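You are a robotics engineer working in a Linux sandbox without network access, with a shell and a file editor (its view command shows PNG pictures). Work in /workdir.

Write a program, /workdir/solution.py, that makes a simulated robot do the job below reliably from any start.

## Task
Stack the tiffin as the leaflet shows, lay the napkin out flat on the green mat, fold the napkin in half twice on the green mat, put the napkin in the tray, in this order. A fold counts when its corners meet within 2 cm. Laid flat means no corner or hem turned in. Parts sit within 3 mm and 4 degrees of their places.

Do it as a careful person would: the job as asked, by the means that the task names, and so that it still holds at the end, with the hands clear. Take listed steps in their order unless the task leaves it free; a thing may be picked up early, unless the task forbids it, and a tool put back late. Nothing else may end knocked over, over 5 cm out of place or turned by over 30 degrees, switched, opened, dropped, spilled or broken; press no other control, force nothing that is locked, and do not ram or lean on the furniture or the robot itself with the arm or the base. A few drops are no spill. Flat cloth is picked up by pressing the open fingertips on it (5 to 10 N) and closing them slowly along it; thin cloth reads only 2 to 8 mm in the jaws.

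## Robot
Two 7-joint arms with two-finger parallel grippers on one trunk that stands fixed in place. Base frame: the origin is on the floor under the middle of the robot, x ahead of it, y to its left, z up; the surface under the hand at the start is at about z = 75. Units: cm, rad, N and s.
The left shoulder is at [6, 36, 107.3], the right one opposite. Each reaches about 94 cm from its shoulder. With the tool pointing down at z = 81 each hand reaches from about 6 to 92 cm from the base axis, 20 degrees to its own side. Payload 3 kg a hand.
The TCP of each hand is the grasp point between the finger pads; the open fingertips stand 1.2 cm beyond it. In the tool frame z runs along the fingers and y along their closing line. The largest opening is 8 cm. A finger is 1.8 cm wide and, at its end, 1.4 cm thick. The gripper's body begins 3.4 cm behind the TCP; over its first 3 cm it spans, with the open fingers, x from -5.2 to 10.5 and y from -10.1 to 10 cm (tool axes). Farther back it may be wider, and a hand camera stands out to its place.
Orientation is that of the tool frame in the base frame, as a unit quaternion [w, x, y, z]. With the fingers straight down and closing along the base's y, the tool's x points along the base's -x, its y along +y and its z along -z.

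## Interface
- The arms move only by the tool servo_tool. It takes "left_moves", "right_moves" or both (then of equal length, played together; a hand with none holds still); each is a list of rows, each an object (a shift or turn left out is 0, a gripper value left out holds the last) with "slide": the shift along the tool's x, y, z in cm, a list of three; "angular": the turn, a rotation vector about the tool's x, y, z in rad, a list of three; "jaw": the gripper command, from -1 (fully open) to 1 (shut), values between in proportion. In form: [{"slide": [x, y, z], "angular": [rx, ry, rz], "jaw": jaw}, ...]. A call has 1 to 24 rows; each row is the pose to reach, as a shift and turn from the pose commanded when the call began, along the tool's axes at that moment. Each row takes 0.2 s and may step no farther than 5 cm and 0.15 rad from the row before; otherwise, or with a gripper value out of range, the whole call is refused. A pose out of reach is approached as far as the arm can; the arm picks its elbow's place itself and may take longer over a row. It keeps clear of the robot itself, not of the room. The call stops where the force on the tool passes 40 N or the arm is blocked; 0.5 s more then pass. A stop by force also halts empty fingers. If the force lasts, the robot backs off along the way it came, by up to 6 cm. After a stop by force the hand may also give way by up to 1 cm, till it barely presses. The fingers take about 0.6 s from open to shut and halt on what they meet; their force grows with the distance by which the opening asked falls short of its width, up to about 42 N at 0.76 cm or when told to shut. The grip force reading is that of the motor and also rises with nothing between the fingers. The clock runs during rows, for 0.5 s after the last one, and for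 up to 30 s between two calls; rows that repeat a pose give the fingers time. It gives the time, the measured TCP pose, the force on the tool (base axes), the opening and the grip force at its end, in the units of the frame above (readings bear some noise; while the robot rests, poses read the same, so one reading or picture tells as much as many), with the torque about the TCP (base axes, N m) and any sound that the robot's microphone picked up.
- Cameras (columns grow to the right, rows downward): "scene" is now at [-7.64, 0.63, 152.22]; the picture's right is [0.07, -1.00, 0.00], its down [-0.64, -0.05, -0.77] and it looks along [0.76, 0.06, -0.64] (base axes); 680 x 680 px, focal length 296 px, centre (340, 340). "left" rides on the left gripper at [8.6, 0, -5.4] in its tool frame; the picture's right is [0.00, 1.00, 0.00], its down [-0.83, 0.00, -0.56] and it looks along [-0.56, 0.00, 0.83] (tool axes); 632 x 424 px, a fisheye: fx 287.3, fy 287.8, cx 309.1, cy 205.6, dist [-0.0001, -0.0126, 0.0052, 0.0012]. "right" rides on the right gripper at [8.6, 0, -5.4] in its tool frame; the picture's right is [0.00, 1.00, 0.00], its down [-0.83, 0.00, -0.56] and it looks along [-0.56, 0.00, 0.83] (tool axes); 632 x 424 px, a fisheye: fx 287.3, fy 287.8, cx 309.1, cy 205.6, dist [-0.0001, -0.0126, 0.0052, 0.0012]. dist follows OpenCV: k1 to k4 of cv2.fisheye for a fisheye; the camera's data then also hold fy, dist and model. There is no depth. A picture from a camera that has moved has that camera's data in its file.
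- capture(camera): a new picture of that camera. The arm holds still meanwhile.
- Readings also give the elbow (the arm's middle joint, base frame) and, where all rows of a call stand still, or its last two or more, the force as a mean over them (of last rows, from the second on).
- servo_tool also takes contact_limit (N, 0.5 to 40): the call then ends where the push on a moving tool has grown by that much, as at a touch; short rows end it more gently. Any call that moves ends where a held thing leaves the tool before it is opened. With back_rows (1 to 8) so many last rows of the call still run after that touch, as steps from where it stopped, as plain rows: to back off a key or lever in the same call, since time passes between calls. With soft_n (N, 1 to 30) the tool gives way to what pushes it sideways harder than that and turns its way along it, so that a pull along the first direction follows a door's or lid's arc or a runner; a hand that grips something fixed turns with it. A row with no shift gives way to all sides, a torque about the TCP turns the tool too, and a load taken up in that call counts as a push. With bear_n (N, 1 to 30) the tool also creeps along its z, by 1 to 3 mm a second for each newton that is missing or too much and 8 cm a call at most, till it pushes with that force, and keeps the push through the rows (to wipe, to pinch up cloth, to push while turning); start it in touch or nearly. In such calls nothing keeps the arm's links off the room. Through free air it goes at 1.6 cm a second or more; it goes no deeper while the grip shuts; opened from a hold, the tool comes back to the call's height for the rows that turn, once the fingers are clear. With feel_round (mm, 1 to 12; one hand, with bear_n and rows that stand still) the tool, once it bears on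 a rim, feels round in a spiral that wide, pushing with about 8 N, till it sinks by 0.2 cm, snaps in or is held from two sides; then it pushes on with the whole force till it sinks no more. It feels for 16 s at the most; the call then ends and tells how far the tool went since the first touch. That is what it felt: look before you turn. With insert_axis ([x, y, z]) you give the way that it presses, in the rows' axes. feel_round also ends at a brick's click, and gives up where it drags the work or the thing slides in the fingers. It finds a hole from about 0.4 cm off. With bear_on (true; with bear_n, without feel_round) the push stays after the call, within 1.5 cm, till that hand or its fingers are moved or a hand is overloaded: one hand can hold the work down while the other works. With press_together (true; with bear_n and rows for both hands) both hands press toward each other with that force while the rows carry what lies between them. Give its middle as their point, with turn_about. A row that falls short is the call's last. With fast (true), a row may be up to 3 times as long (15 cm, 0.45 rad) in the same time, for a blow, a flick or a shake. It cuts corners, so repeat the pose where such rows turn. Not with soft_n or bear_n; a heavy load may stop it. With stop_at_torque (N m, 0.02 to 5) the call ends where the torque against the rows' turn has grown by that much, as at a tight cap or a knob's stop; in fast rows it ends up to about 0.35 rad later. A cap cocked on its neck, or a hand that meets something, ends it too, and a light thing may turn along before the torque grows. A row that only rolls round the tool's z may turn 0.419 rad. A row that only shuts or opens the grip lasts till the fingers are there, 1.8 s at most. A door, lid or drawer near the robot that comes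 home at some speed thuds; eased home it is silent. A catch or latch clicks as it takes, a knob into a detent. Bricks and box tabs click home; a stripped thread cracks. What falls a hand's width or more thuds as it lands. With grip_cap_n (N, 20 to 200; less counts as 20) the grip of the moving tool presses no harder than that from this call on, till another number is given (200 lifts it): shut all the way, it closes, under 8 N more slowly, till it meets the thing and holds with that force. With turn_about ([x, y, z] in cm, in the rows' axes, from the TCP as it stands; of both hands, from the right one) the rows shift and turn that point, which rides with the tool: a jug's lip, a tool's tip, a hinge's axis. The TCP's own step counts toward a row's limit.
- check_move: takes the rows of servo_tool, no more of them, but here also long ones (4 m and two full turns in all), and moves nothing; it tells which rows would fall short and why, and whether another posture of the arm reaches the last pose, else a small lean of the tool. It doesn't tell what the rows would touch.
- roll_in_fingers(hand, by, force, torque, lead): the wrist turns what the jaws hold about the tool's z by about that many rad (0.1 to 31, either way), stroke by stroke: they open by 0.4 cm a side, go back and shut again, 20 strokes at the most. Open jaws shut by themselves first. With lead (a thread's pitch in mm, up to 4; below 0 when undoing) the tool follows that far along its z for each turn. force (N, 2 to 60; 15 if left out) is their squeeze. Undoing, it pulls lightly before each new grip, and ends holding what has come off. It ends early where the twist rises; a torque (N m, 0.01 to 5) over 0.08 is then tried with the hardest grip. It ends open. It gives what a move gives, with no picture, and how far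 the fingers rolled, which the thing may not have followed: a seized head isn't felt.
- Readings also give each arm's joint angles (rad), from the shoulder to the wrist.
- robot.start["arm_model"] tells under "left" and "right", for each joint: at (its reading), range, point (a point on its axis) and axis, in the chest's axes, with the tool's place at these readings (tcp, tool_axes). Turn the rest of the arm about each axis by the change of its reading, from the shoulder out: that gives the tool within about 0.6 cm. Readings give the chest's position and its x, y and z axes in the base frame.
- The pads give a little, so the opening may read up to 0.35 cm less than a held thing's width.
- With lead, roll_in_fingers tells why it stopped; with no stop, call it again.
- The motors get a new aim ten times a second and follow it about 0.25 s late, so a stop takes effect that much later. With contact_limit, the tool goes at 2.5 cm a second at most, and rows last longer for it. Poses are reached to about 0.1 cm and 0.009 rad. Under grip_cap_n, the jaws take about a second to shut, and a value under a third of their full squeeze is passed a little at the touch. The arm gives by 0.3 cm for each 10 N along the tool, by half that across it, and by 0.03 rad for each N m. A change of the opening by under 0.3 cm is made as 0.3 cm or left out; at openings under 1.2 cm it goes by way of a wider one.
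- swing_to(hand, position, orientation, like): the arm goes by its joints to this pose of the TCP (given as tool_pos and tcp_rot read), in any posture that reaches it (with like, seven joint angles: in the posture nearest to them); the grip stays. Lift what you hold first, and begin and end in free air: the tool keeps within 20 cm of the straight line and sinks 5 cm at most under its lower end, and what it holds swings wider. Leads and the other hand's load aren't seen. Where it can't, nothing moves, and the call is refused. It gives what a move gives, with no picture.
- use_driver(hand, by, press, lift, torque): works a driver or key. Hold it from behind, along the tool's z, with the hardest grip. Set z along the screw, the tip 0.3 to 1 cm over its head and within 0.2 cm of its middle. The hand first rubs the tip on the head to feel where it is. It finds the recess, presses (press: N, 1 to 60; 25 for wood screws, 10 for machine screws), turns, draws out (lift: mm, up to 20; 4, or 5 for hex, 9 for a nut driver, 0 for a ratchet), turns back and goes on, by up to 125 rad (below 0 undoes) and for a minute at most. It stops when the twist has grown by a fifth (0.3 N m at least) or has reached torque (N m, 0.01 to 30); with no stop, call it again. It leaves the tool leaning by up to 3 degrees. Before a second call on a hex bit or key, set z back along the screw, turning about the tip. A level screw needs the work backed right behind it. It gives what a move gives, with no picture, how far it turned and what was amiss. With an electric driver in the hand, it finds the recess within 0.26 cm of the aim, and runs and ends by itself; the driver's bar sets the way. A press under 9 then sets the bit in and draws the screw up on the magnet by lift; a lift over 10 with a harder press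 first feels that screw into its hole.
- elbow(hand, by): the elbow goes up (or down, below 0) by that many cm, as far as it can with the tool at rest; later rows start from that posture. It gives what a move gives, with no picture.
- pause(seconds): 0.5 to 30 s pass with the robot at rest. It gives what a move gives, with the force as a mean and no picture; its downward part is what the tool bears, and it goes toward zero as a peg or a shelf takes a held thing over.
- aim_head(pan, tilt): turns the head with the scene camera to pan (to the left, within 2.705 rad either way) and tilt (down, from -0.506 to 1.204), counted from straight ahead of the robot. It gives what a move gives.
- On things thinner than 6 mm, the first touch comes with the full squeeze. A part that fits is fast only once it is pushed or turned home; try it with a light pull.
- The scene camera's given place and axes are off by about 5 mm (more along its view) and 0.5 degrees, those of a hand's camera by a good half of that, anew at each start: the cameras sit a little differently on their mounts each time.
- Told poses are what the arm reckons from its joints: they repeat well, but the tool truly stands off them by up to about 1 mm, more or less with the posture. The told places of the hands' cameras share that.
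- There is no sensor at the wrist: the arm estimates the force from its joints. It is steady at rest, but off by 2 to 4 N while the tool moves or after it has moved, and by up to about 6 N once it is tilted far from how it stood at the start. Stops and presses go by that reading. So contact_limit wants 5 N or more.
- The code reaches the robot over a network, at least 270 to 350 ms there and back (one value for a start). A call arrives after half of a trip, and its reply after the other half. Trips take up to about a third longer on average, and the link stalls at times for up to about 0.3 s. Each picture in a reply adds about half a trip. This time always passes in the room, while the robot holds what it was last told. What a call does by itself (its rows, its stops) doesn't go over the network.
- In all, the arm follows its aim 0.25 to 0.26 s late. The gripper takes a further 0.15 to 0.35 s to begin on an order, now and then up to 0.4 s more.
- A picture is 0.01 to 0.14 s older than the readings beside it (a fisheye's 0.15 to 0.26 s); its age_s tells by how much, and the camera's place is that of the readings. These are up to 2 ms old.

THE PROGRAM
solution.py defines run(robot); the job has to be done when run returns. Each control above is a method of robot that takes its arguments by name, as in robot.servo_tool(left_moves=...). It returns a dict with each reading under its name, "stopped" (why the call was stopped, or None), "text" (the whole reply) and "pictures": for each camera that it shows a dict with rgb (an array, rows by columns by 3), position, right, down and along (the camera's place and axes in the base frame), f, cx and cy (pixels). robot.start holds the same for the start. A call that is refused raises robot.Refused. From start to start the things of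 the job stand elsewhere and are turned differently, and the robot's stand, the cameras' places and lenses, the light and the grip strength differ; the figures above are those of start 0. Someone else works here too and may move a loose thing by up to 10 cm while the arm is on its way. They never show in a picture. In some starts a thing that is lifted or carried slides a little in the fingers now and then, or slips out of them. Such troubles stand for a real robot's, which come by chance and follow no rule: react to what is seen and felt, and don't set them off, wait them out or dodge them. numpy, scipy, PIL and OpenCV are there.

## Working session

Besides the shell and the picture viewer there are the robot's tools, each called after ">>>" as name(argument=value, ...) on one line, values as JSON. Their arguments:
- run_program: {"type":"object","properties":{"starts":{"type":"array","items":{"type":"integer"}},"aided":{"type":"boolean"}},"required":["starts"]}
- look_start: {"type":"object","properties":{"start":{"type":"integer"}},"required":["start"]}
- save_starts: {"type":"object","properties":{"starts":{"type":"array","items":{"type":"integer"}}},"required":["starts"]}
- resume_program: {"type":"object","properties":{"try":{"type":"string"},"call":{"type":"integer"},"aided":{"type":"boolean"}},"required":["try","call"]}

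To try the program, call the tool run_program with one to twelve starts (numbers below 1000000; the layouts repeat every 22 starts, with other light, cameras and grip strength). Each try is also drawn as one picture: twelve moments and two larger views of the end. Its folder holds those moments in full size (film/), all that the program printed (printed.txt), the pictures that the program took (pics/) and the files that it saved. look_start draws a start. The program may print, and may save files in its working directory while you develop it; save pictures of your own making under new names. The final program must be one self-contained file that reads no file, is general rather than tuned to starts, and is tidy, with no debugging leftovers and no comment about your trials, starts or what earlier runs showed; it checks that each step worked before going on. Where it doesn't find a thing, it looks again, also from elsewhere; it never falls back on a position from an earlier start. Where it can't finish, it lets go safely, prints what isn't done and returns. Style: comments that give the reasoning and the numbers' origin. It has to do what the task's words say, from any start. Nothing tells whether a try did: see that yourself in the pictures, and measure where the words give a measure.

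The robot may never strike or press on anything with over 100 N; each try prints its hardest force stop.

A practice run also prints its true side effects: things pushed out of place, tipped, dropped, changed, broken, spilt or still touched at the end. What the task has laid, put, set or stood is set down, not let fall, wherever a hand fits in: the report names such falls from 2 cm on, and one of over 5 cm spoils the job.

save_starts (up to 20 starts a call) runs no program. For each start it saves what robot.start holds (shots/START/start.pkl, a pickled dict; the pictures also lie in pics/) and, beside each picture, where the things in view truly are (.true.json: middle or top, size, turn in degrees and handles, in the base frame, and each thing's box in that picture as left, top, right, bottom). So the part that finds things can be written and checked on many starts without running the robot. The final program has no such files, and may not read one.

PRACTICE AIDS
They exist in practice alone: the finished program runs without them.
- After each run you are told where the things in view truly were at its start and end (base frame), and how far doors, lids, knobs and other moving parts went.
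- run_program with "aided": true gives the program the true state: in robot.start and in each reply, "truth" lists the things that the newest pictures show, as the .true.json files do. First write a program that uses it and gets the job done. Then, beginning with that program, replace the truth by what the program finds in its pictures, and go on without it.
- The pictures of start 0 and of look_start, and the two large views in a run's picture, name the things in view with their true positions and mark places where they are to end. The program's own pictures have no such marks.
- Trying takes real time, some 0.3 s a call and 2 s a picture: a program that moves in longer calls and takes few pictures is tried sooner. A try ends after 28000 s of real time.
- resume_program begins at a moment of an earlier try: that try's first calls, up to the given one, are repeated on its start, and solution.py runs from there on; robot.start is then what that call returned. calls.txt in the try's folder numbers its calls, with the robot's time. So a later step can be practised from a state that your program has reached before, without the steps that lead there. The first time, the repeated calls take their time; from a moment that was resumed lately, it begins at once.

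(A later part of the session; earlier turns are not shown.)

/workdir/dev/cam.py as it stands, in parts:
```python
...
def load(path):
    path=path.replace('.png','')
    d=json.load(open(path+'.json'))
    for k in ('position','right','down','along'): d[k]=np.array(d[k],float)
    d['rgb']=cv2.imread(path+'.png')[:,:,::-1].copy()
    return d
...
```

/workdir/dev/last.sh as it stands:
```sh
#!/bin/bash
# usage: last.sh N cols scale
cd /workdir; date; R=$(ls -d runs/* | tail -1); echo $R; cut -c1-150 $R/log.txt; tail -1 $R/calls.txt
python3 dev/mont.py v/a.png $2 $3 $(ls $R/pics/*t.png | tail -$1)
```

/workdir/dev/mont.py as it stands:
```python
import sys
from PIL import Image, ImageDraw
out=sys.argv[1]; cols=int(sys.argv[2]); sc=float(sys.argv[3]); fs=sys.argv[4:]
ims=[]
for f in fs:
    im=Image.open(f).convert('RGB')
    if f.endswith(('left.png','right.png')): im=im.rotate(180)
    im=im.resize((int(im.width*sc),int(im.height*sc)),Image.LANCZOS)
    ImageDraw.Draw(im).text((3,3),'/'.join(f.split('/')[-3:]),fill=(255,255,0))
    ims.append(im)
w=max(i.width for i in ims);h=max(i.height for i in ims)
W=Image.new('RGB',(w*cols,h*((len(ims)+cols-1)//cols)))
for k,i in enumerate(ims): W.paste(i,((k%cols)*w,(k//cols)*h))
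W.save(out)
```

```bash
/workdir/dev/last.sh 4 2 0.8
```

```text
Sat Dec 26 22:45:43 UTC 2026
runs/021_start2
   NAP over [[69.8, 15.3, 75.3], [71.3, 13.0, 75.4], [66.0, 3.5, 76.2], [66.4, 4.8, 77.6]] open 0.25 top 80.0 sides [ 2.7 10.9  2.  11.3]
   NAP opened [[69.8, 15.3, 75.3], [71.3, 13.0, 75.4], [66.7, 4.4, 77.7], [65.7, 5.6, 77.6]] open 0.25 top 78.9 sides [ 2.7 10.   1.6 10.8]
   NAP swept [[69.8, 15.3, 75.3], [72.2, 13.0, 75.3], [70.3, 15.0, 78.5], [68.3, 11.4, 78.3]] open 0.26 top 78.5 sides [3.3 4.2 4.1 5.1]
   NAP quarter [[69.8, 15.3, 75.3], [72.4, 12.9, 75.3], [70.7, 16.2, 75.9], [68.8, 12.5, 77.1]] open 0.27 top 77.5 sides [3.5 3.8 4.3 3.5]
79 168.0 s capture
```

View /workdir/v/a.png

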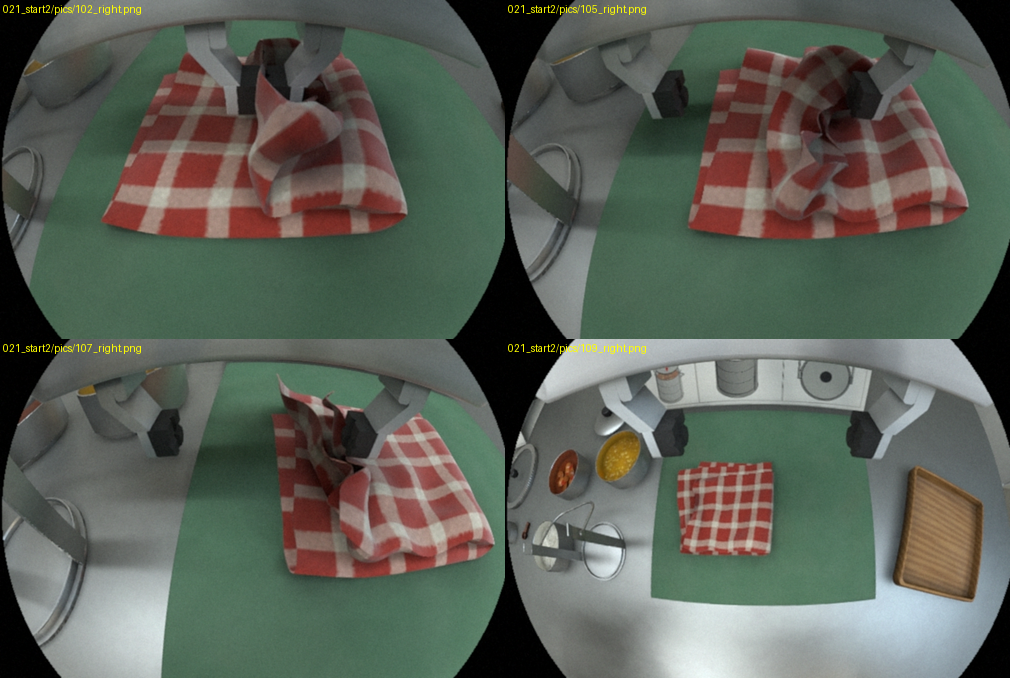

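```bash
cd /workdir && python3 - <<'EOF'
import pickle,json,glob,numpy as np
s=pickle.load(open('shots/0/start.pkl','rb'))
print([k for k in s if k!='pictures'])
for h in ('left','right'):
    m=s['arm_model'][h]
    print(h,{k:v for k,v in m.items() if k!='joints'} if isinstance(m,dict) else type(m))
    for j in (m['joints'] if 'joints' in m else []): print('  ',j)
p=s['pictures']['left']; print({k:v for k,v in p.items() if k!='rgb'})
for i in range(24):
    t=json.load(open(f'shots/{i}/pics/000_scene.true.json'))['things']
    s=pickle.load(open(f'shots/{i}/start.pkl','rb'))
    m=[x for x in t if x['name']=='green mat']; tr=[x for x in t if x['name']=='tray' and 'centre' in x]
    print(i,m and (m[0]['top'],m[0]['size'],m[0]['yaw']),tr and (tr[0]['centre'][:2],tr[0]['yaw']),s['left_tool_pos'],s['right_tool_pos'],s['head pan, tilt'])
EOF
```

```text
['stopped', 'text', 'time_s', 'left_tool_pos', 'left_tcp_rot', 'left_wrist_force', 'left_wrist_torque', 'left_gripper_width', 'left_finger_force', 'left_joint angles', 'left_elbow', 'right_tool_pos', 'right_tcp_rot', 'right_wrist_force', 'right_wrist_torque', 'right_gripper_width', 'right_finger_force', 'right_joint angles', 'right_elbow', 'chest position', 'chest axes', 'head pan, tilt', 'arm_model']
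left {'at': [0.02478, -0.02199, -0.00297, 2.16176, 0.0, 1.00164, 0.02234], 'range': [[-2.86234, 2.86234], [-1.72788, 1.72788], [-2.86234, 2.86234], [0.10472, 3.03687], [-2.86234, 2.86234], [-0.57596, 3.12414], [-3.64774, 2.07694]], 'point': [[6.0, 36.0, 0.0], [6.0, 36.0, 0.0], [5.3, 36.02, 31.59], [13.55, 35.84, 31.77], [50.34, 35.03, 18.04], [50.34, 35.03, 18.04], [59.14, 34.84, 7.34]], 'axis': [[0.0, 0.0, -1.0], [0.0249, 0.9997, 0.0], [0.0221, -0.0005, -0.9998], [0.0218, 0.9998, -0.0001], [-0.8423, 0.0184, 0.5388], [0.0219, 0.9998, 0.0], [-0.0002, 0.0, 1.0]], 'slides': [False, False, False, False, False, False, False], 'tcp': [59.14, 34.84, -2.66], 'tool_axes': [[-1.0, -0.0005, -0.0002], [-0.0005, 1.0, 0.0], [0.0002, 0.0, -1.0]]}
right {'at': [0.34243, 0.00157, 0.06981, 2.10871, -0.00052, 1.03184, 0.4119], 'range': [[-2.86234, 2.86234], [-1.72788, 1.72788], [-2.86234, 2.86234], [0.10472, 3.03687], [-2.86234, 2.86234], [-0.57596, 3.12414], [-3.64774, 2.07694]], 'point': [[6.0, -36.0, 0.0], [6.0, -36.0, 0.0], [6.05, -35.98, 31.6], [13.61, -32.68, 31.59], [47.67, -17.77, 18.94], [47.67, -17.77, 18.94], [55.73, -14.25, 8.24]], 'axis': [[0.0, 0.0, 1.0], [-0.3358, 0.9419, 0.0], [0.0015, 0.0005, 1.0], [-0.4008, 0.9162, 0.0001], [0.7861, 0.3439, -0.5137], [-0.401, 0.9161, -0.0003], [-0.0003, -0.0005, -1.0]], 'slides': [False, False, False, False, False, False, False], 'tcp': [55.73, -14.25, -1.76], 'tool_axes': [[-1.0, -0.0008, 0.0003], [-0.0008, 1.0, -0.0005], [-0.0003, -0.0005, -1.0]]}
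{'position': array([ 50.54,  34.89, 110.09]), 'right': array([-0.0017,  1.    ,  0.0015]), 'down': array([8.265e-01, 6.000e-04, 5.630e-01]), 'along': array([ 0.563 ,  0.0022, -0.8265]), 'f': 287.3, 'cx': 309.1, 'cy': 205.6, 'fy': 287.8, 'dist': array([-0.0001, -0.0126,  0.0052,  0.0012]), 'model': 'fisheye', 'age_s': 0.174}
0 ([66.5, 2.5, 75.2], [34.8, 32.4], 90.0) ([56.5, -30.0], -106.0) [59.13, 34.86, 104.66] [55.73, -14.24, 105.55] [0.072, 0.696]
1 ([66.6, -7.5, 75.2], [34.8, 32.4], 90.0) ([60.5, -39.4], -93.0) [61.46, 13.73, 101.01] [52.52, -26.03, 109.05] [-0.026, 0.888]
2 ([66.5, 2.5, 75.2], [34.8, 32.4], 90.0) ([59.4, -30.8], -108.0) [47.79, 21.63, 104.25] [57.42, -26.45, 103.53] [0.052, 0.682]
3 ([66.5, 2.5, 75.2], [34.8, 32.4], 90.0) ([59.9, -28.2], -92.0) [44.12, 27.73, 103.07] [59.07, -14.85, 101.98] [0.161, 0.581]
4 ([66.5, 2.5, 75.2], [34.8, 32.4], 90.0) ([54.6, -29.9], -96.0) [63.12, 28.23, 106.8] [50.82, -19.46, 110.29] [0.066, 0.777]
5 ([66.5, 2.5, 75.2], [34.8, 32.4], 90.0) ([60.7, -29.5], -99.0) [53.45, 21.54, 103.99] [64.7, -20.25, 106.69] [0.063, 0.756]
6 ([66.5, 12.5, 75.2], [34.8, 32.4], 90.0) ([58.6, -17.7], -87.0) [52.91, 33.05, 108.18] [51.24, -10.35, 107.68] [0.175, 0.763]
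7 ([66.5, 12.5, 75.2], [34.8, 32.4], 90.0) ([52.4, -21.6], -118.0) [51.16, 35.21, 102.49] [59.8, -17.6, 107.5] [0.131, 0.801]
8 ([66.5, 2.5, 75.2], [34.8, 32.4], 90.0) ([61.4, -33.6], -87.0) [55.36, 32.25, 100.88] [60.61, -27.61, 103.62] [0.003, 0.635]
9 ([66.5, 12.5, 75.2], [34.8, 32.4], 90.0) ([60.3, -21.1], -99.0) [59.93, 32.64, 108.95] [65.6, -19.61, 107.05] [0.168, 0.801]
10 ([66.5, 2.5, 75.2], [34.8, 32.4], 90.0) ([56.2, -30.4], -97.0) [61.85, 24.0, 107.94] [61.95, -20.71, 102.47] [0.007, 0.813]
11 ([66.5, 12.5, 75.2], [34.8, 32.4], 90.0) ([61.3, -19.0], -84.0) [57.09, 35.65, 105.87] [48.0, -6.66, 103.54] [0.213, 0.691]
12 ([66.5, 12.5, 75.2], [34.8, 32.4], 90.0) ([57.9, -19.8], -97.0) [41.63, 34.06, 103.13] [57.26, -9.49, 100.93] [0.176, 0.759]
13 ([66.5, 2.5, 75.2], [34.8, 32.4], 90.0) ([57.4, -31.5], -71.0) [34.94, 66.51, 104.18] [59.27, -17.09, 103.35] [0.056, 0.866]
14 ([66.5, 2.5, 75.2], [34.8, 32.4], 90.0) ([60.8, -32.6], -77.0) [61.14, 25.19, 110.96] [60.13, -20.57, 102.09] [0.082, 0.789]
15 ([66.5, 2.5, 75.2], [34.8, 32.4], 90.0) ([60.7, -30.2], -74.0) [56.73, 26.35, 103.33] [59.7, -23.52, 107.99] [0.059, 0.784]
16 ([66.5, 12.5, 75.2], [34.8, 32.4], 90.0) ([60.8, -19.5], -96.0) [56.93, 37.37, 101.85] [40.85, -4.12, 110.22] [0.206, 0.813]
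17 ([66.5, 2.5, 75.2], [34.8, 32.4], 90.0) ([54.1, -32.7], -98.0) [56.5, 27.43, 106.28] [61.12, -19.15, 111.11] [0.016, 0.822]
18 ([66.5, 12.5, 75.2], [34.8, 32.4], 90.0) ([61.6, -19.5], -79.0) [51.78, 42.16, 104.61] [40.65, -6.05, 106.58] [0.222, 0.761]
19 ([66.5, 22.5, 75.2], [34.8, 32.4], 90.0) ([54.8, -12.6], -121.0) [25.48, 73.17, 101.73] [56.79, 1.29, 111.53] [0.288, 0.668]
20 ([66.5, 12.5, 75.2], [34.8, 32.4], 90.0) ([53.6, -18.1], -93.0) [53.83, 31.04, 103.35] [67.57, -15.57, 105.93] [0.119, 0.908]
21 ([66.5, 2.5, 75.2], [34.8, 32.4], 90.0) ([58.2, -30.9], -67.0) [52.81, 24.44, 102.43] [48.45, -17.67, 106.59] [-0.002, 0.887]
22 ([66.5, 2.5, 75.2], [34.8, 32.4], 90.0) ([56.5, -30.0], -106.0) [53.27, 31.63, 107.95] [55.62, -16.92, 105.82] [-0.017, 0.667]
23 ([66.5, -7.5, 75.2], [34.8, 32.4], 90.0) ([60.5, -39.4], -93.0) [50.64, 16.84, 110.81] [63.65, -26.13, 106.32] [-0.049, 0.826]
```

```bash
cd /workdir; ls; ls dev runs; cat dev/base.py; cat dev/aid.py; nproc; free -g
```

```text
dev
pics
runs
shots
solution.py
start0
v
dev:
aid.py
base.py
cam.py
crop.py
e1.py
e2.py
e3.py
e4.py
e5.py
e6.py
e7.py
e8.py
e9.py
ids.py
last.sh
mont.py
ov.py

runs:
003_start0
004_start0
005_start0
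006_start0
006_start2
006_start3
007_start0
007_start10
007_start2
007_start4
007_start7
007_start8
008_start0
008_start10
008_start2
008_start7
009_start2
010_start2
011_start2
012_start2
013_start2
014_start2
015_start2
016_start2
017_start2
018_start2
019_start2
020_start2
021_start2
import math
import numpy as np
import cv2
from scipy.spatial.transform import Rotation as Rot

PI = math.pi
HANDS = ('left', 'right')
DOWN = np.array([[-1.0, 0, 0], [0, 1.0, 0], [0, 0, -1.0]])
SHOULDER = {'left': np.array([6, 36, 107.3]), 'right': np.array([6, -36, 107.3])}


def log(*a):
    with open('log.txt', 'a') as f:
        print(*a, file=f)


def unit(v):
    v = np.asarray(v, float)
    return v / (np.linalg.norm(v) + 1e-12)


def rot(axis, a):
    return Rot.from_rotvec(unit(axis) * a).as_matrix()


def down(yaw=0.0, pitch=0.0):
    return rot([0, 0, 1], yaw) @ rot([0, 1, 0], -pitch) @ DOWN


def lean(R, toward, a):
    """R tilted so that the fingers point by the angle a toward a level direction."""
    return rot([toward[1], -toward[0], 0], a) @ R


def stretch(h, p, R):
    """Distance from the shoulder to the wrist centre."""
    d = np.asarray(p, float) - 21.0 * R[:, 2] - SHOULDER[h]
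    along = d @ R[:, 2]
    return math.hypot(along, math.sqrt(max(d @ d - along * along, 0)) - 8.8)


def reachable(h, p, R, limit=70.0):
    """The pose, leaned outward by as little as the reach asks for."""
    out = (np.asarray(p, float) - SHOULDER[h])[:2]
    for a in np.arange(0, 1.0, 0.04):
        Q = lean(R, out, a)
        if stretch(h, p, Q) <= limit:
            break
    return np.asarray(p, float), Q


def q2m(q):
    return Rot.from_quat([q[1], q[2], q[3], q[0]]).as_matrix()


def jaw_of(width):
    return float(np.clip(1 - width / 4.0, -1, 1))


class Bot:
    def __init__(self, robot):
        self.robot = robot
        self.last = robot.start
        self.aim = {h: (self.pos(h), self.ori(h)) for h in HANDS}

    def pos(self, h):
        return np.array(self.last[h + '_tool_pos'], float)

    def ori(self, h):
        return q2m(self.last[h + '_tcp_rot'])

    def force(self, h):
        return np.array(self.last[h + '_wrist_force'], float)

    def width(self, h):
        return self.last[h + '_gripper_width']

    def call(self, name, **kw):
        r = getattr(self.robot, name)(**kw)
        if 'left_tool_pos' in r:
            self.last = r
        extra = [l for l in r['text'].split('\n') if not l.startswith(('left_', 'right_', 'time_s', 'chest', 'head', 'taken', 'left joints', 'right joints', 'truth', 'stops so far'))]
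        if extra and not (r['stopped'] and 'changed by as much' in r['stopped']):
            log('   !!', name, r.get('time_s'), extra)
        return r

    def send(self, paths, **kw):
        moves = {}
        for h, path in paths.items():
            p0, R0 = self.aim[h]
            moves[h + '_moves'] = rows = []
            for p, R, w in path:
                rows.append({'slide': (R0.T @ (p - p0)).tolist(), 'angular': Rot.from_matrix(R0.T @ R).as_rotvec().tolist()})
                if w is not None:
                    rows[-1]['jaw'] = jaw_of(w)
        r = self.call('servo_tool', **moves, **kw)
        ok = not r['stopped']
        for h, path in paths.items():
            p, R, _ = path[-1]
            off = np.linalg.norm(self.pos(h) - p) > 0.6 or Rot.from_matrix(R.T @ self.ori(h)).magnitude() > 0.05
            if r['stopped'] or 'bear_n' in kw or off:
                self.aim[h] = (self.pos(h), self.ori(h))
                if off and not r['stopped'] and 'bear_n' not in kw:
                    log('   !! short', h, np.round(p, 1), self.pos(h), Rot.from_matrix(R.T @ self.ori(h)).magnitude(), self.last[h + '_joint angles'])
                    ok = False
            else:
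                self.aim[h] = (p, R)
        return ok

    def move(self, step=4.5, turn=0.14, w=None, limit=None, **ways):
        """ways: hand=[(p, R), ...]; the hands pass their n-th points together."""
        n_pts = max(len(v) for v in ways.values())
        paths = {h: [] for h in ways}
        at = dict(self.aim)
        for i in range(n_pts):
            legs, n = {}, 1
            for h, pts in ways.items():
                p, R = pts[min(i, len(pts) - 1)]
                p0, R0 = at[h]
                p = p0 if p is None else np.asarray(p, float)
                R = R0 if R is None else R
                rv = Rot.from_matrix(R0.T @ R).as_rotvec()
                n = max(n, math.ceil(np.linalg.norm(p - p0) / step - 1e-6), math.ceil(np.linalg.norm(rv) / turn))
                legs[h] = (p0, R0, p - p0, rv)
                at[h] = (p, R)
            for h, (p0, R0, dp, rv) in legs.items():
                wh = w.get(h) if isinstance(w, dict) else w
                paths[h] += [(p0 + dp * k / n, R0 @ Rot.from_rotvec(rv * k / n).as_matrix(), wh) for k in range(1, n + 1)]
        kw = {'contact_limit': limit} if limit else {}
        total = len(next(iter(paths.values())))
        for i in range(0, total, 24):
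            if not self.send({h: v[i:i + 24] for h, v in paths.items()}, **kw):
                return False
        return True

    def go(self, h, p=None, R=None, **kw):
        return self.move(**{h: [(p, R)]}, **kw)

    def grip(self, hands, widths, **kw):
        hands = [hands] if isinstance(hands, str) else hands
        return self.send({h: [(*self.aim[h], w) for w in widths] for h in hands}, **kw)

    def snap(self, cam):
        return self.robot.capture(camera=cam)['pictures'][cam]
def say(b, tag, h):
    r = b.last
    log(tag, h, 't', r['time_s'], 'pos', r[h + '_tool_pos'], 'F', r[h + '_wrist_force'], 'w', r[h + '_gripper_width'], 'gf', r[h + '_finger_force'], 'stop', (r['stopped'] or '')[:20])

def truth(r, name, key='centre'):
    for t in r.get('truth', []):
        if t['name'] == name and key in t:
            return t

def nap(b, cam, tag=''):
    r = b.robot.capture(camera=cam)
    t = truth(r, 'napkin')
    if t:
        c = np.array(t['own_corners'])
        log('   NAP', tag, t['own_corners'], 'open', t['lies_open'], 'top', t['top_z'], 'sides', np.round(np.linalg.norm(c - np.roll(c, -1, 0), axis=1), 1))
        return c
    log('   NAP', tag, 'not seen')

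def pinch(b, spots, z=75.0, w=5.5, f=8, hover=83):
    """spots: {hand: (xy, R)}"""
    b.move(w=w, **{h: [([*xy, max(hover, b.aim[h][0][2] - 8)], R), ([*xy, z + 2.4], R)] for h, (xy, R) in spots.items()})
    for h, (xy, R) in spots.items():
        b.go(h, [*xy, z + 0.6], step=0.3, limit=5)
        for _ in range(4):
            ws = list(np.arange(b.width(h), 1.35, -0.3))[:20] + [0] * 3
            b.grip(h, ws, bear_n=f); say(b, 'pinched', h)
            if not b.last['stopped']:
                break

def wrap(a, lo):
    return (a - lo) % math.pi + lo


def unpinch(b, hands, z, w=6, f=5):
    for h in hands:
        b.go(h, [*b.aim[h][0][:2], z + 0.6], step=0.3, limit=5)
    b.grip(hands, list(np.arange(1.5, w + 0.1, 0.5)), bear_n=f)
    b.move(step=1, **{h: [(b.pos(h) + [0, 0, 2], None)] for h in hands})


def taut(b, most=36, slack=0.7):
    pl, pr = b.aim['left'][0], b.aim['right'][0]
    u = unit(pl - pr); more = (most - np.linalg.norm(pl - pr)) / 2
    b.move(step=0.5, limit=6, left=[(pl + u * more, None)], right=[(pr - u * more, None)])
    span = np.linalg.norm(b.pos('left') - b.pos('right'))
    log('taut', round(span, 2), b.force('left'), b.force('right'), b.last['time_s'])
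    return span - slack


def pinch2(b, spots, z=75.2, w=6, f=8, hover=90):
    b.move(w=w, **{h: [([*xy, hover], R), ([*xy, z + 2.2], R)] for h, (xy, R) in spots.items()})
    hands = list(spots)
    b.move(step=0.3, limit=5, **{h: [([*xy, z + 0.8], R)] for h, (xy, R) in spots.items()})
    b.grip(hands, [w] * 3, bear_n=f)
    for _ in range(4):
        ws = list(np.arange(max(b.width(h) for h in hands), 1.35, -0.35))[:20] + [0] * 3
        b.grip(hands, ws, bear_n=f)
        for h in hands: say(b, 'pinched', h)
        if not b.last['stopped']:
            break


def scoop(b, h, inner, d, R, w=8, f=8, z=75.2, stops=(), hover=86):
    """inner: xy of the inner pad's face, which stays; d: unit direction from it to the outer finger."""
    inner = np.asarray(inner, float); d = np.asarray(d, float)
    at = lambda w, z: np.array([*(inner + d * w / 2), z])
    b.move(w=w, **{h: [(at(w, hover), R), (at(w, z + 2.2), R)]})
    b.go(h, at(w, z + 0.8), step=0.3, limit=5)
    b.grip(h, [w] * 3, bear_n=f)
    for end in list(stops) + [0]:
        for _ in range(4):
            ws = list(np.arange(b.width(h) - 0.3, max(end, 1.35), -0.35))[:20] + ([0] * 3 if end == 0 else [end] * 2)
            b.send({h: [(at(v, b.aim[h][0][2]), R, v) for v in ws]}, bear_n=f); say(b, 'scoop', h)
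            if not b.last['stopped']:
                break
        nap(b, h, 'scoop %.1f' % end)
2
               total        used        free      shared  buff/cache   available
Mem:               3           0           3           0           0           3
Swap:              0           0           0
```

```bash
cd /workdir; cat dev/cam.py dev/e2.py dev/ov.py dev/mont.py dev/last.sh dev/ids.py; cat shots/0/pics/000_scene.true.json | head -c 3000
```

```text
import numpy as np, json, cv2
def load(path):
    path=path.replace('.png','')
    d=json.load(open(path+'.json'))
    for k in ('position','right','down','along'): d[k]=np.array(d[k],float)
    d['rgb']=cv2.imread(path+'.png')[:,:,::-1].copy()
    return d
def project(pic,P):
    P=np.asarray(P,float)
    d=P-pic['position']
    x,y,z=d@pic['right'],d@pic['down'],d@pic['along']
    if pic.get('model')=='fisheye':
        r=np.hypot(x,y)+1e-9; t=np.arctan2(r,z); k=pic['dist']; t2=t*t
        s=t*(1+t2*(k[0]+t2*(k[1]+t2*(k[2]+t2*k[3]))))/r
        return np.stack([pic['cx']+pic['f']*x*s,pic['cy']+pic['fy']*y*s],-1)
    return np.stack([pic['cx']+pic['f']*x/z,pic['cy']+pic['f']*y/z],-1)
def rays(pic,uv):
    uv=np.asarray(uv,float)
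    x=(uv[...,0]-pic['cx'])/pic['f']; y=(uv[...,1]-pic['cy'])/pic.get('fy',pic['f'])
    if pic.get('model')=='fisheye':
        rd=np.hypot(x,y)+1e-9; t=rd.copy(); k=pic['dist']
        for _ in range(6):
            t2=t*t; t=rd/(1+t2*(k[0]+t2*(k[1]+t2*(k[2]+t2*k[3]))))
        x,y,z=x*np.sin(t)/rd,y*np.sin(t)/rd,np.cos(t)
    else: z=np.ones_like(x)
    d=x[...,None]*pic['right']+y[...,None]*pic['down']+z[...,None]*pic['along']
    return d/np.linalg.norm(d,axis=-1,keepdims=True)
def on_plane(pic,uv,z):
    d=rays(pic,uv); return pic['position']+d*((z-pic['position'][2])/d[...,2])[...,None]
def tri(obs):
    A=np.zeros((3,3));b=np.zeros(3)
    for pic,uv in obs:
        d=rays(pic,np.array([uv],float))[0]; M=np.eye(3)-np.outer(d,d); A+=M; b+=M@pic['position']
    return np.linalg.solve(A,b)

def ortho(pic,x0,x1,y0,y1,z=75.2,s=10):
    """top view: up = +x, left = +y"""
    X,Y=np.meshgrid(np.arange(x1,x0,-1/s),np.arange(y1,y0,-1/s),indexing='ij')
    uv=project(pic,np.stack([X,Y,np.full_like(X,z)],-1)).astype(np.float32)
    return cv2.remap(pic['rgb'],uv[...,0],uv[...,1],cv2.INTER_CUBIC)
def truth(r, name):
    for t in r['truth']:
        if t['name'] == name and 'centre' in t:
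            return t

def show(robot, cam, names):
    r = robot.capture(camera=cam)
    for n in names:
        t = truth(r, n)
        if t: print('   TRUE', n, t['centre'], t.get('tilt'), t.get('foot_top_z'), t.get('yaw'))
    return r

def run(robot):
    b = Bot(robot)
    S = robot.start
    print(type(S['truth']), S['truth'][0])
    C = np.array([58.0, 27.0])
    h = 'left'
    top = 75.9
    for name, phi in (('rice tin', 180), ('dal tin', 45), ('stew tin', 90)):
        c = np.array(truth(S, name)['centre'][:2])
        a = math.radians(phi)
        g = c + 4.7 * np.array([math.cos(a), math.sin(a)])
        R = down(a - math.pi / 2)
        b.go(h, [*g, 96], R, w=2.0)
        b.go(h, [*g, 82]); show(robot, h, [name])
        b.go(h, [*g, 79.2], step=1, contact_limit=6); b.say('down', h)
        b.grip(h, 0, 3); b.say('shut', h); show(robot, h, [name])
        b.go(h, [*g, 83], step=1); b.say('lift', h); show(robot, h, [name])
        b.go(h, [*g, 96], step=2)
        b.go(h, [C[0] - 4.7, C[1], 96], down(math.pi / 2), step=2, turn=0.1); b.say('over', h); show(robot, h, [name, 'tiffin carrier'])
        b.go(h, [C[0] - 4.7, C[1], top + 4.2 + 1.0], step=1, contact_limit=8); b.say('near', h); show(robot, h, [name, 'tiffin carrier'])
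        b.go(h, [C[0] - 4.7, C[1], top + 4.2 - 1.2], step=0.2, contact_limit=6); b.say('touch', h); show(robot, h, [name, 'tiffin carrier'])
        b.grip(h, 1.5, 3); b.say('open', h)
        b.go(h, [C[0] - 4.7, C[1], 96], step=2); r = show(robot, h, [name, 'tiffin carrier'])
        top = truth(r, name)['foot_top_z'][1]
    name = 'tiffin lid'
    c = np.array(truth(S, name)['centre'][:2])
    b.go(h, [*c, 96], down(0), w=5)
    b.go(h, [*c, 78.0], step=2, contact_limit=6); b.say('down', h); show(robot, h, [name])
    b.grip(h, 0, 3); b.say('shut', h)
    b.go(h, [*c, 96], step=2); show(robot, h, [name])
    b.go(h, [*C, 96], step=2)
    b.go(h, [*C, top + 2], step=0.3, contact_limit=6); b.say('touch', h); show(robot, h, [name])
    b.grip(h, 5, 3)
    b.go(h, [*C, 100], step=2)
    b.go(h, [42, 27, 90], down(0, 0.5)); show(robot, h, ['rice tin', 'dal tin', 'stew tin', name, 'tiffin carrier'])
import sys; sys.path.insert(0,'/workdir/dev')
from cam import *
out=sys.argv[1]; cols=int(sys.argv[2]); s=float(sys.argv[3]); box=eval(sys.argv[4]); ims=[]
for f in sys.argv[5:]:
    p=load(f); im=np.ascontiguousarray(ortho(p,*box,s=s)[:,:,::-1])
    q=f.split('/'); cv2.putText(im,q[-3]+' '+q[-1][:-4],(3,12),0,0.4,(0,255,255),1)
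    ims.append(im)
while len(ims)%cols: ims.append(ims[0]*0)
cv2.imwrite(out,np.vstack([np.hstack(ims[i:i+cols]) for i in range(0,len(ims),cols)]))
import sys
from PIL import Image, ImageDraw
out=sys.argv[1]; cols=int(sys.argv[2]); sc=float(sys.argv[3]); fs=sys.argv[4:]
ims=[]
for f in fs:
    im=Image.open(f).convert('RGB')
    if f.endswith(('left.png','right.png')): im=im.rotate(180)
    im=im.resize((int(im.width*sc),int(im.height*sc)),Image.LANCZOS)
    ImageDraw.Draw(im).text((3,3),'/'.join(f.split('/')[-3:]),fill=(255,255,0))
    ims.append(im)
w=max(i.width for i in ims);h=max(i.height for i in ims)
W=Image.new('RGB',(w*cols,h*((len(ims)+cols-1)//cols)))
for k,i in enumerate(ims): W.paste(i,((k%cols)*w,(k//cols)*h))
W.save(out)
#!/bin/bash
# usage: last.sh N cols scale
cd /workdir; date; R=$(ls -d runs/* | tail -1); echo $R; cut -c1-150 $R/log.txt; tail -1 $R/calls.txt
python3 dev/mont.py v/a.png $2 $3 $(ls $R/pics/*t.png | tail -$1)
IDS = {59.13: 0, 61.46: 1, 47.79: 2, 44.12: 3, 63.12: 4, 53.45: 5, 52.91: 6, 51.16: 7, 55.36: 8, 59.93: 9, 61.85: 10, 57.09: 11, 41.63: 12, 34.94: 13, 61.14: 14, 56.73: 15, 56.93: 16, 56.5: 17, 51.78: 18, 25.48: 19, 53.83: 20, 52.81: 21, 53.27: 22, 50.64: 23}
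def sid(robot):
    return IDS.get(robot.start["left_tool_pos"][0])
{"time_s": 0.0, "things": [{"name": "rice tin", "centre": [54.9, 39.4, 77.3], "size": [9.6, 9.6, 4.6], "yaw": -90.0, "tilt": 0, "foot_top_z": [75.0, 79.6], "box": [220, 373, 252, 403]}, {"name": "dal tin", "centre": [72.2, 27.0, 77.3], "size": [9.6, 9.6, 4.6], "yaw": -91.0, "tilt": 0, "foot_top_z": [75.0, 79.6], "box": [271, 341, 298, 367]}, {"name": "stew tin", "centre": [66.4, 43.2, 77.3], "size": [9.6, 9.6, 4.6], "yaw": -89.0, "tilt": 0, "foot_top_z": [75.0, 79.6], "box": [222, 350, 252, 375]}, {"name": "tiffin lid", "centre": [85.0, 38.6, 76.7], "size": [9.6, 9.6, 3.5], "yaw": -87.0, "tilt": 0, "foot_top_z": [75.0, 78.5], "box": [252, 327, 276, 343]}, {"name": "napkin", "centre": [84.3, -33.9, 76.7], "corners": [[74.8, -33.7, 75.4], [80.8, -43.4, 76.9], [91.6, -40.3, 75.1], [87.9, -24.3, 75.5]], "top_z": 80.7, "own_corners": [[83.0, -24.0, 75.3], [88.5, -30.8, 75.1], [91.6, -40.3, 75.1], [76.8, -33.1, 75.1]], "lies_open": 0.26, "box": [418, 331, 472, 361]}, {"name": "green mat", "top": [66.5, 2.5, 75.2], "size": [34.8, 32.4], "yaw": 90.0}, {"name": "tray", "top": [56.5, -30.0, 75.5], "size": [19.8, 19.8], "yaw": -106.0}, {"name": "tiffin carrier", "centre": [58.7, 27.0, 82.0], "size": [11.3, 11.7, 14.0], "yaw": -90.0, "tilt": 0, "foot_top_z": [75.0, 89.0], "box": [252, 355, 292, 399]}, {"name": "tray", "centre": [56.5, -30.0, 76.4], "size": [21.0, 21.0, 2.8], "yaw": -106.0, "tilt": 0, "foot_top_z": [75.0, 77.8], "box": [411, 366, 486, 435]}, {"name": "spice scoop", "centre": [59.0, 58.0, 75.5], "size": [4.4, 2.0, 1.0], "yaw": -20.0, "tilt": 0, "foot_top_z": [75.0, 76.1], "box": [183, 374, 195, 384]}, {"name": "salt cup", "centre": [58.0, 66.5, 77.0], "size": [5.6, 5.6, 4.0], "yaw": -90.0, "tilt": 0,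 "foot_top_z": [75.0, 79.0], "box": [151, 368, 173, 387]}]}
```

View /workdir/start0/pics/000_scene.png

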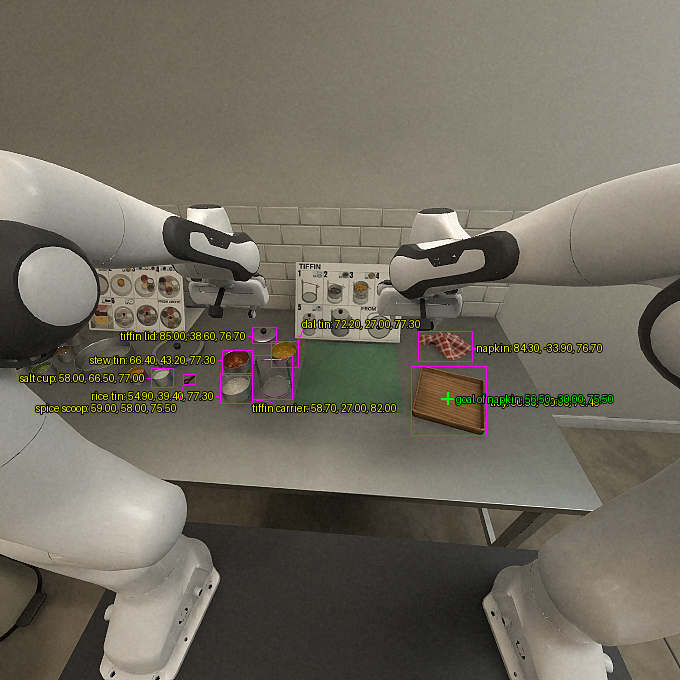

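```bash
cd /workdir; ls runs/003_start0/pics | grep png | head -50; ls runs/021_start2; cat runs/021_start2/printed.txt | head -30; python3 dev/mont.py v/a.png 3 0.8 $(ls runs/003_start0/pics/*left.png | head -12)
```

```text
000_left.png
000_right.png
000_scene.png
002_right.png
004_right.png
009_left.png
012_left.png
014_left.png
018_left.png
021_left.png
024_left.png
028_left.png
030_left.png
035_left.png
037_left.png
040_right.png
042_right.png
043_scene.png
calls.txt
film
film.png
log.txt
pics
printed.txt
solution.py
```

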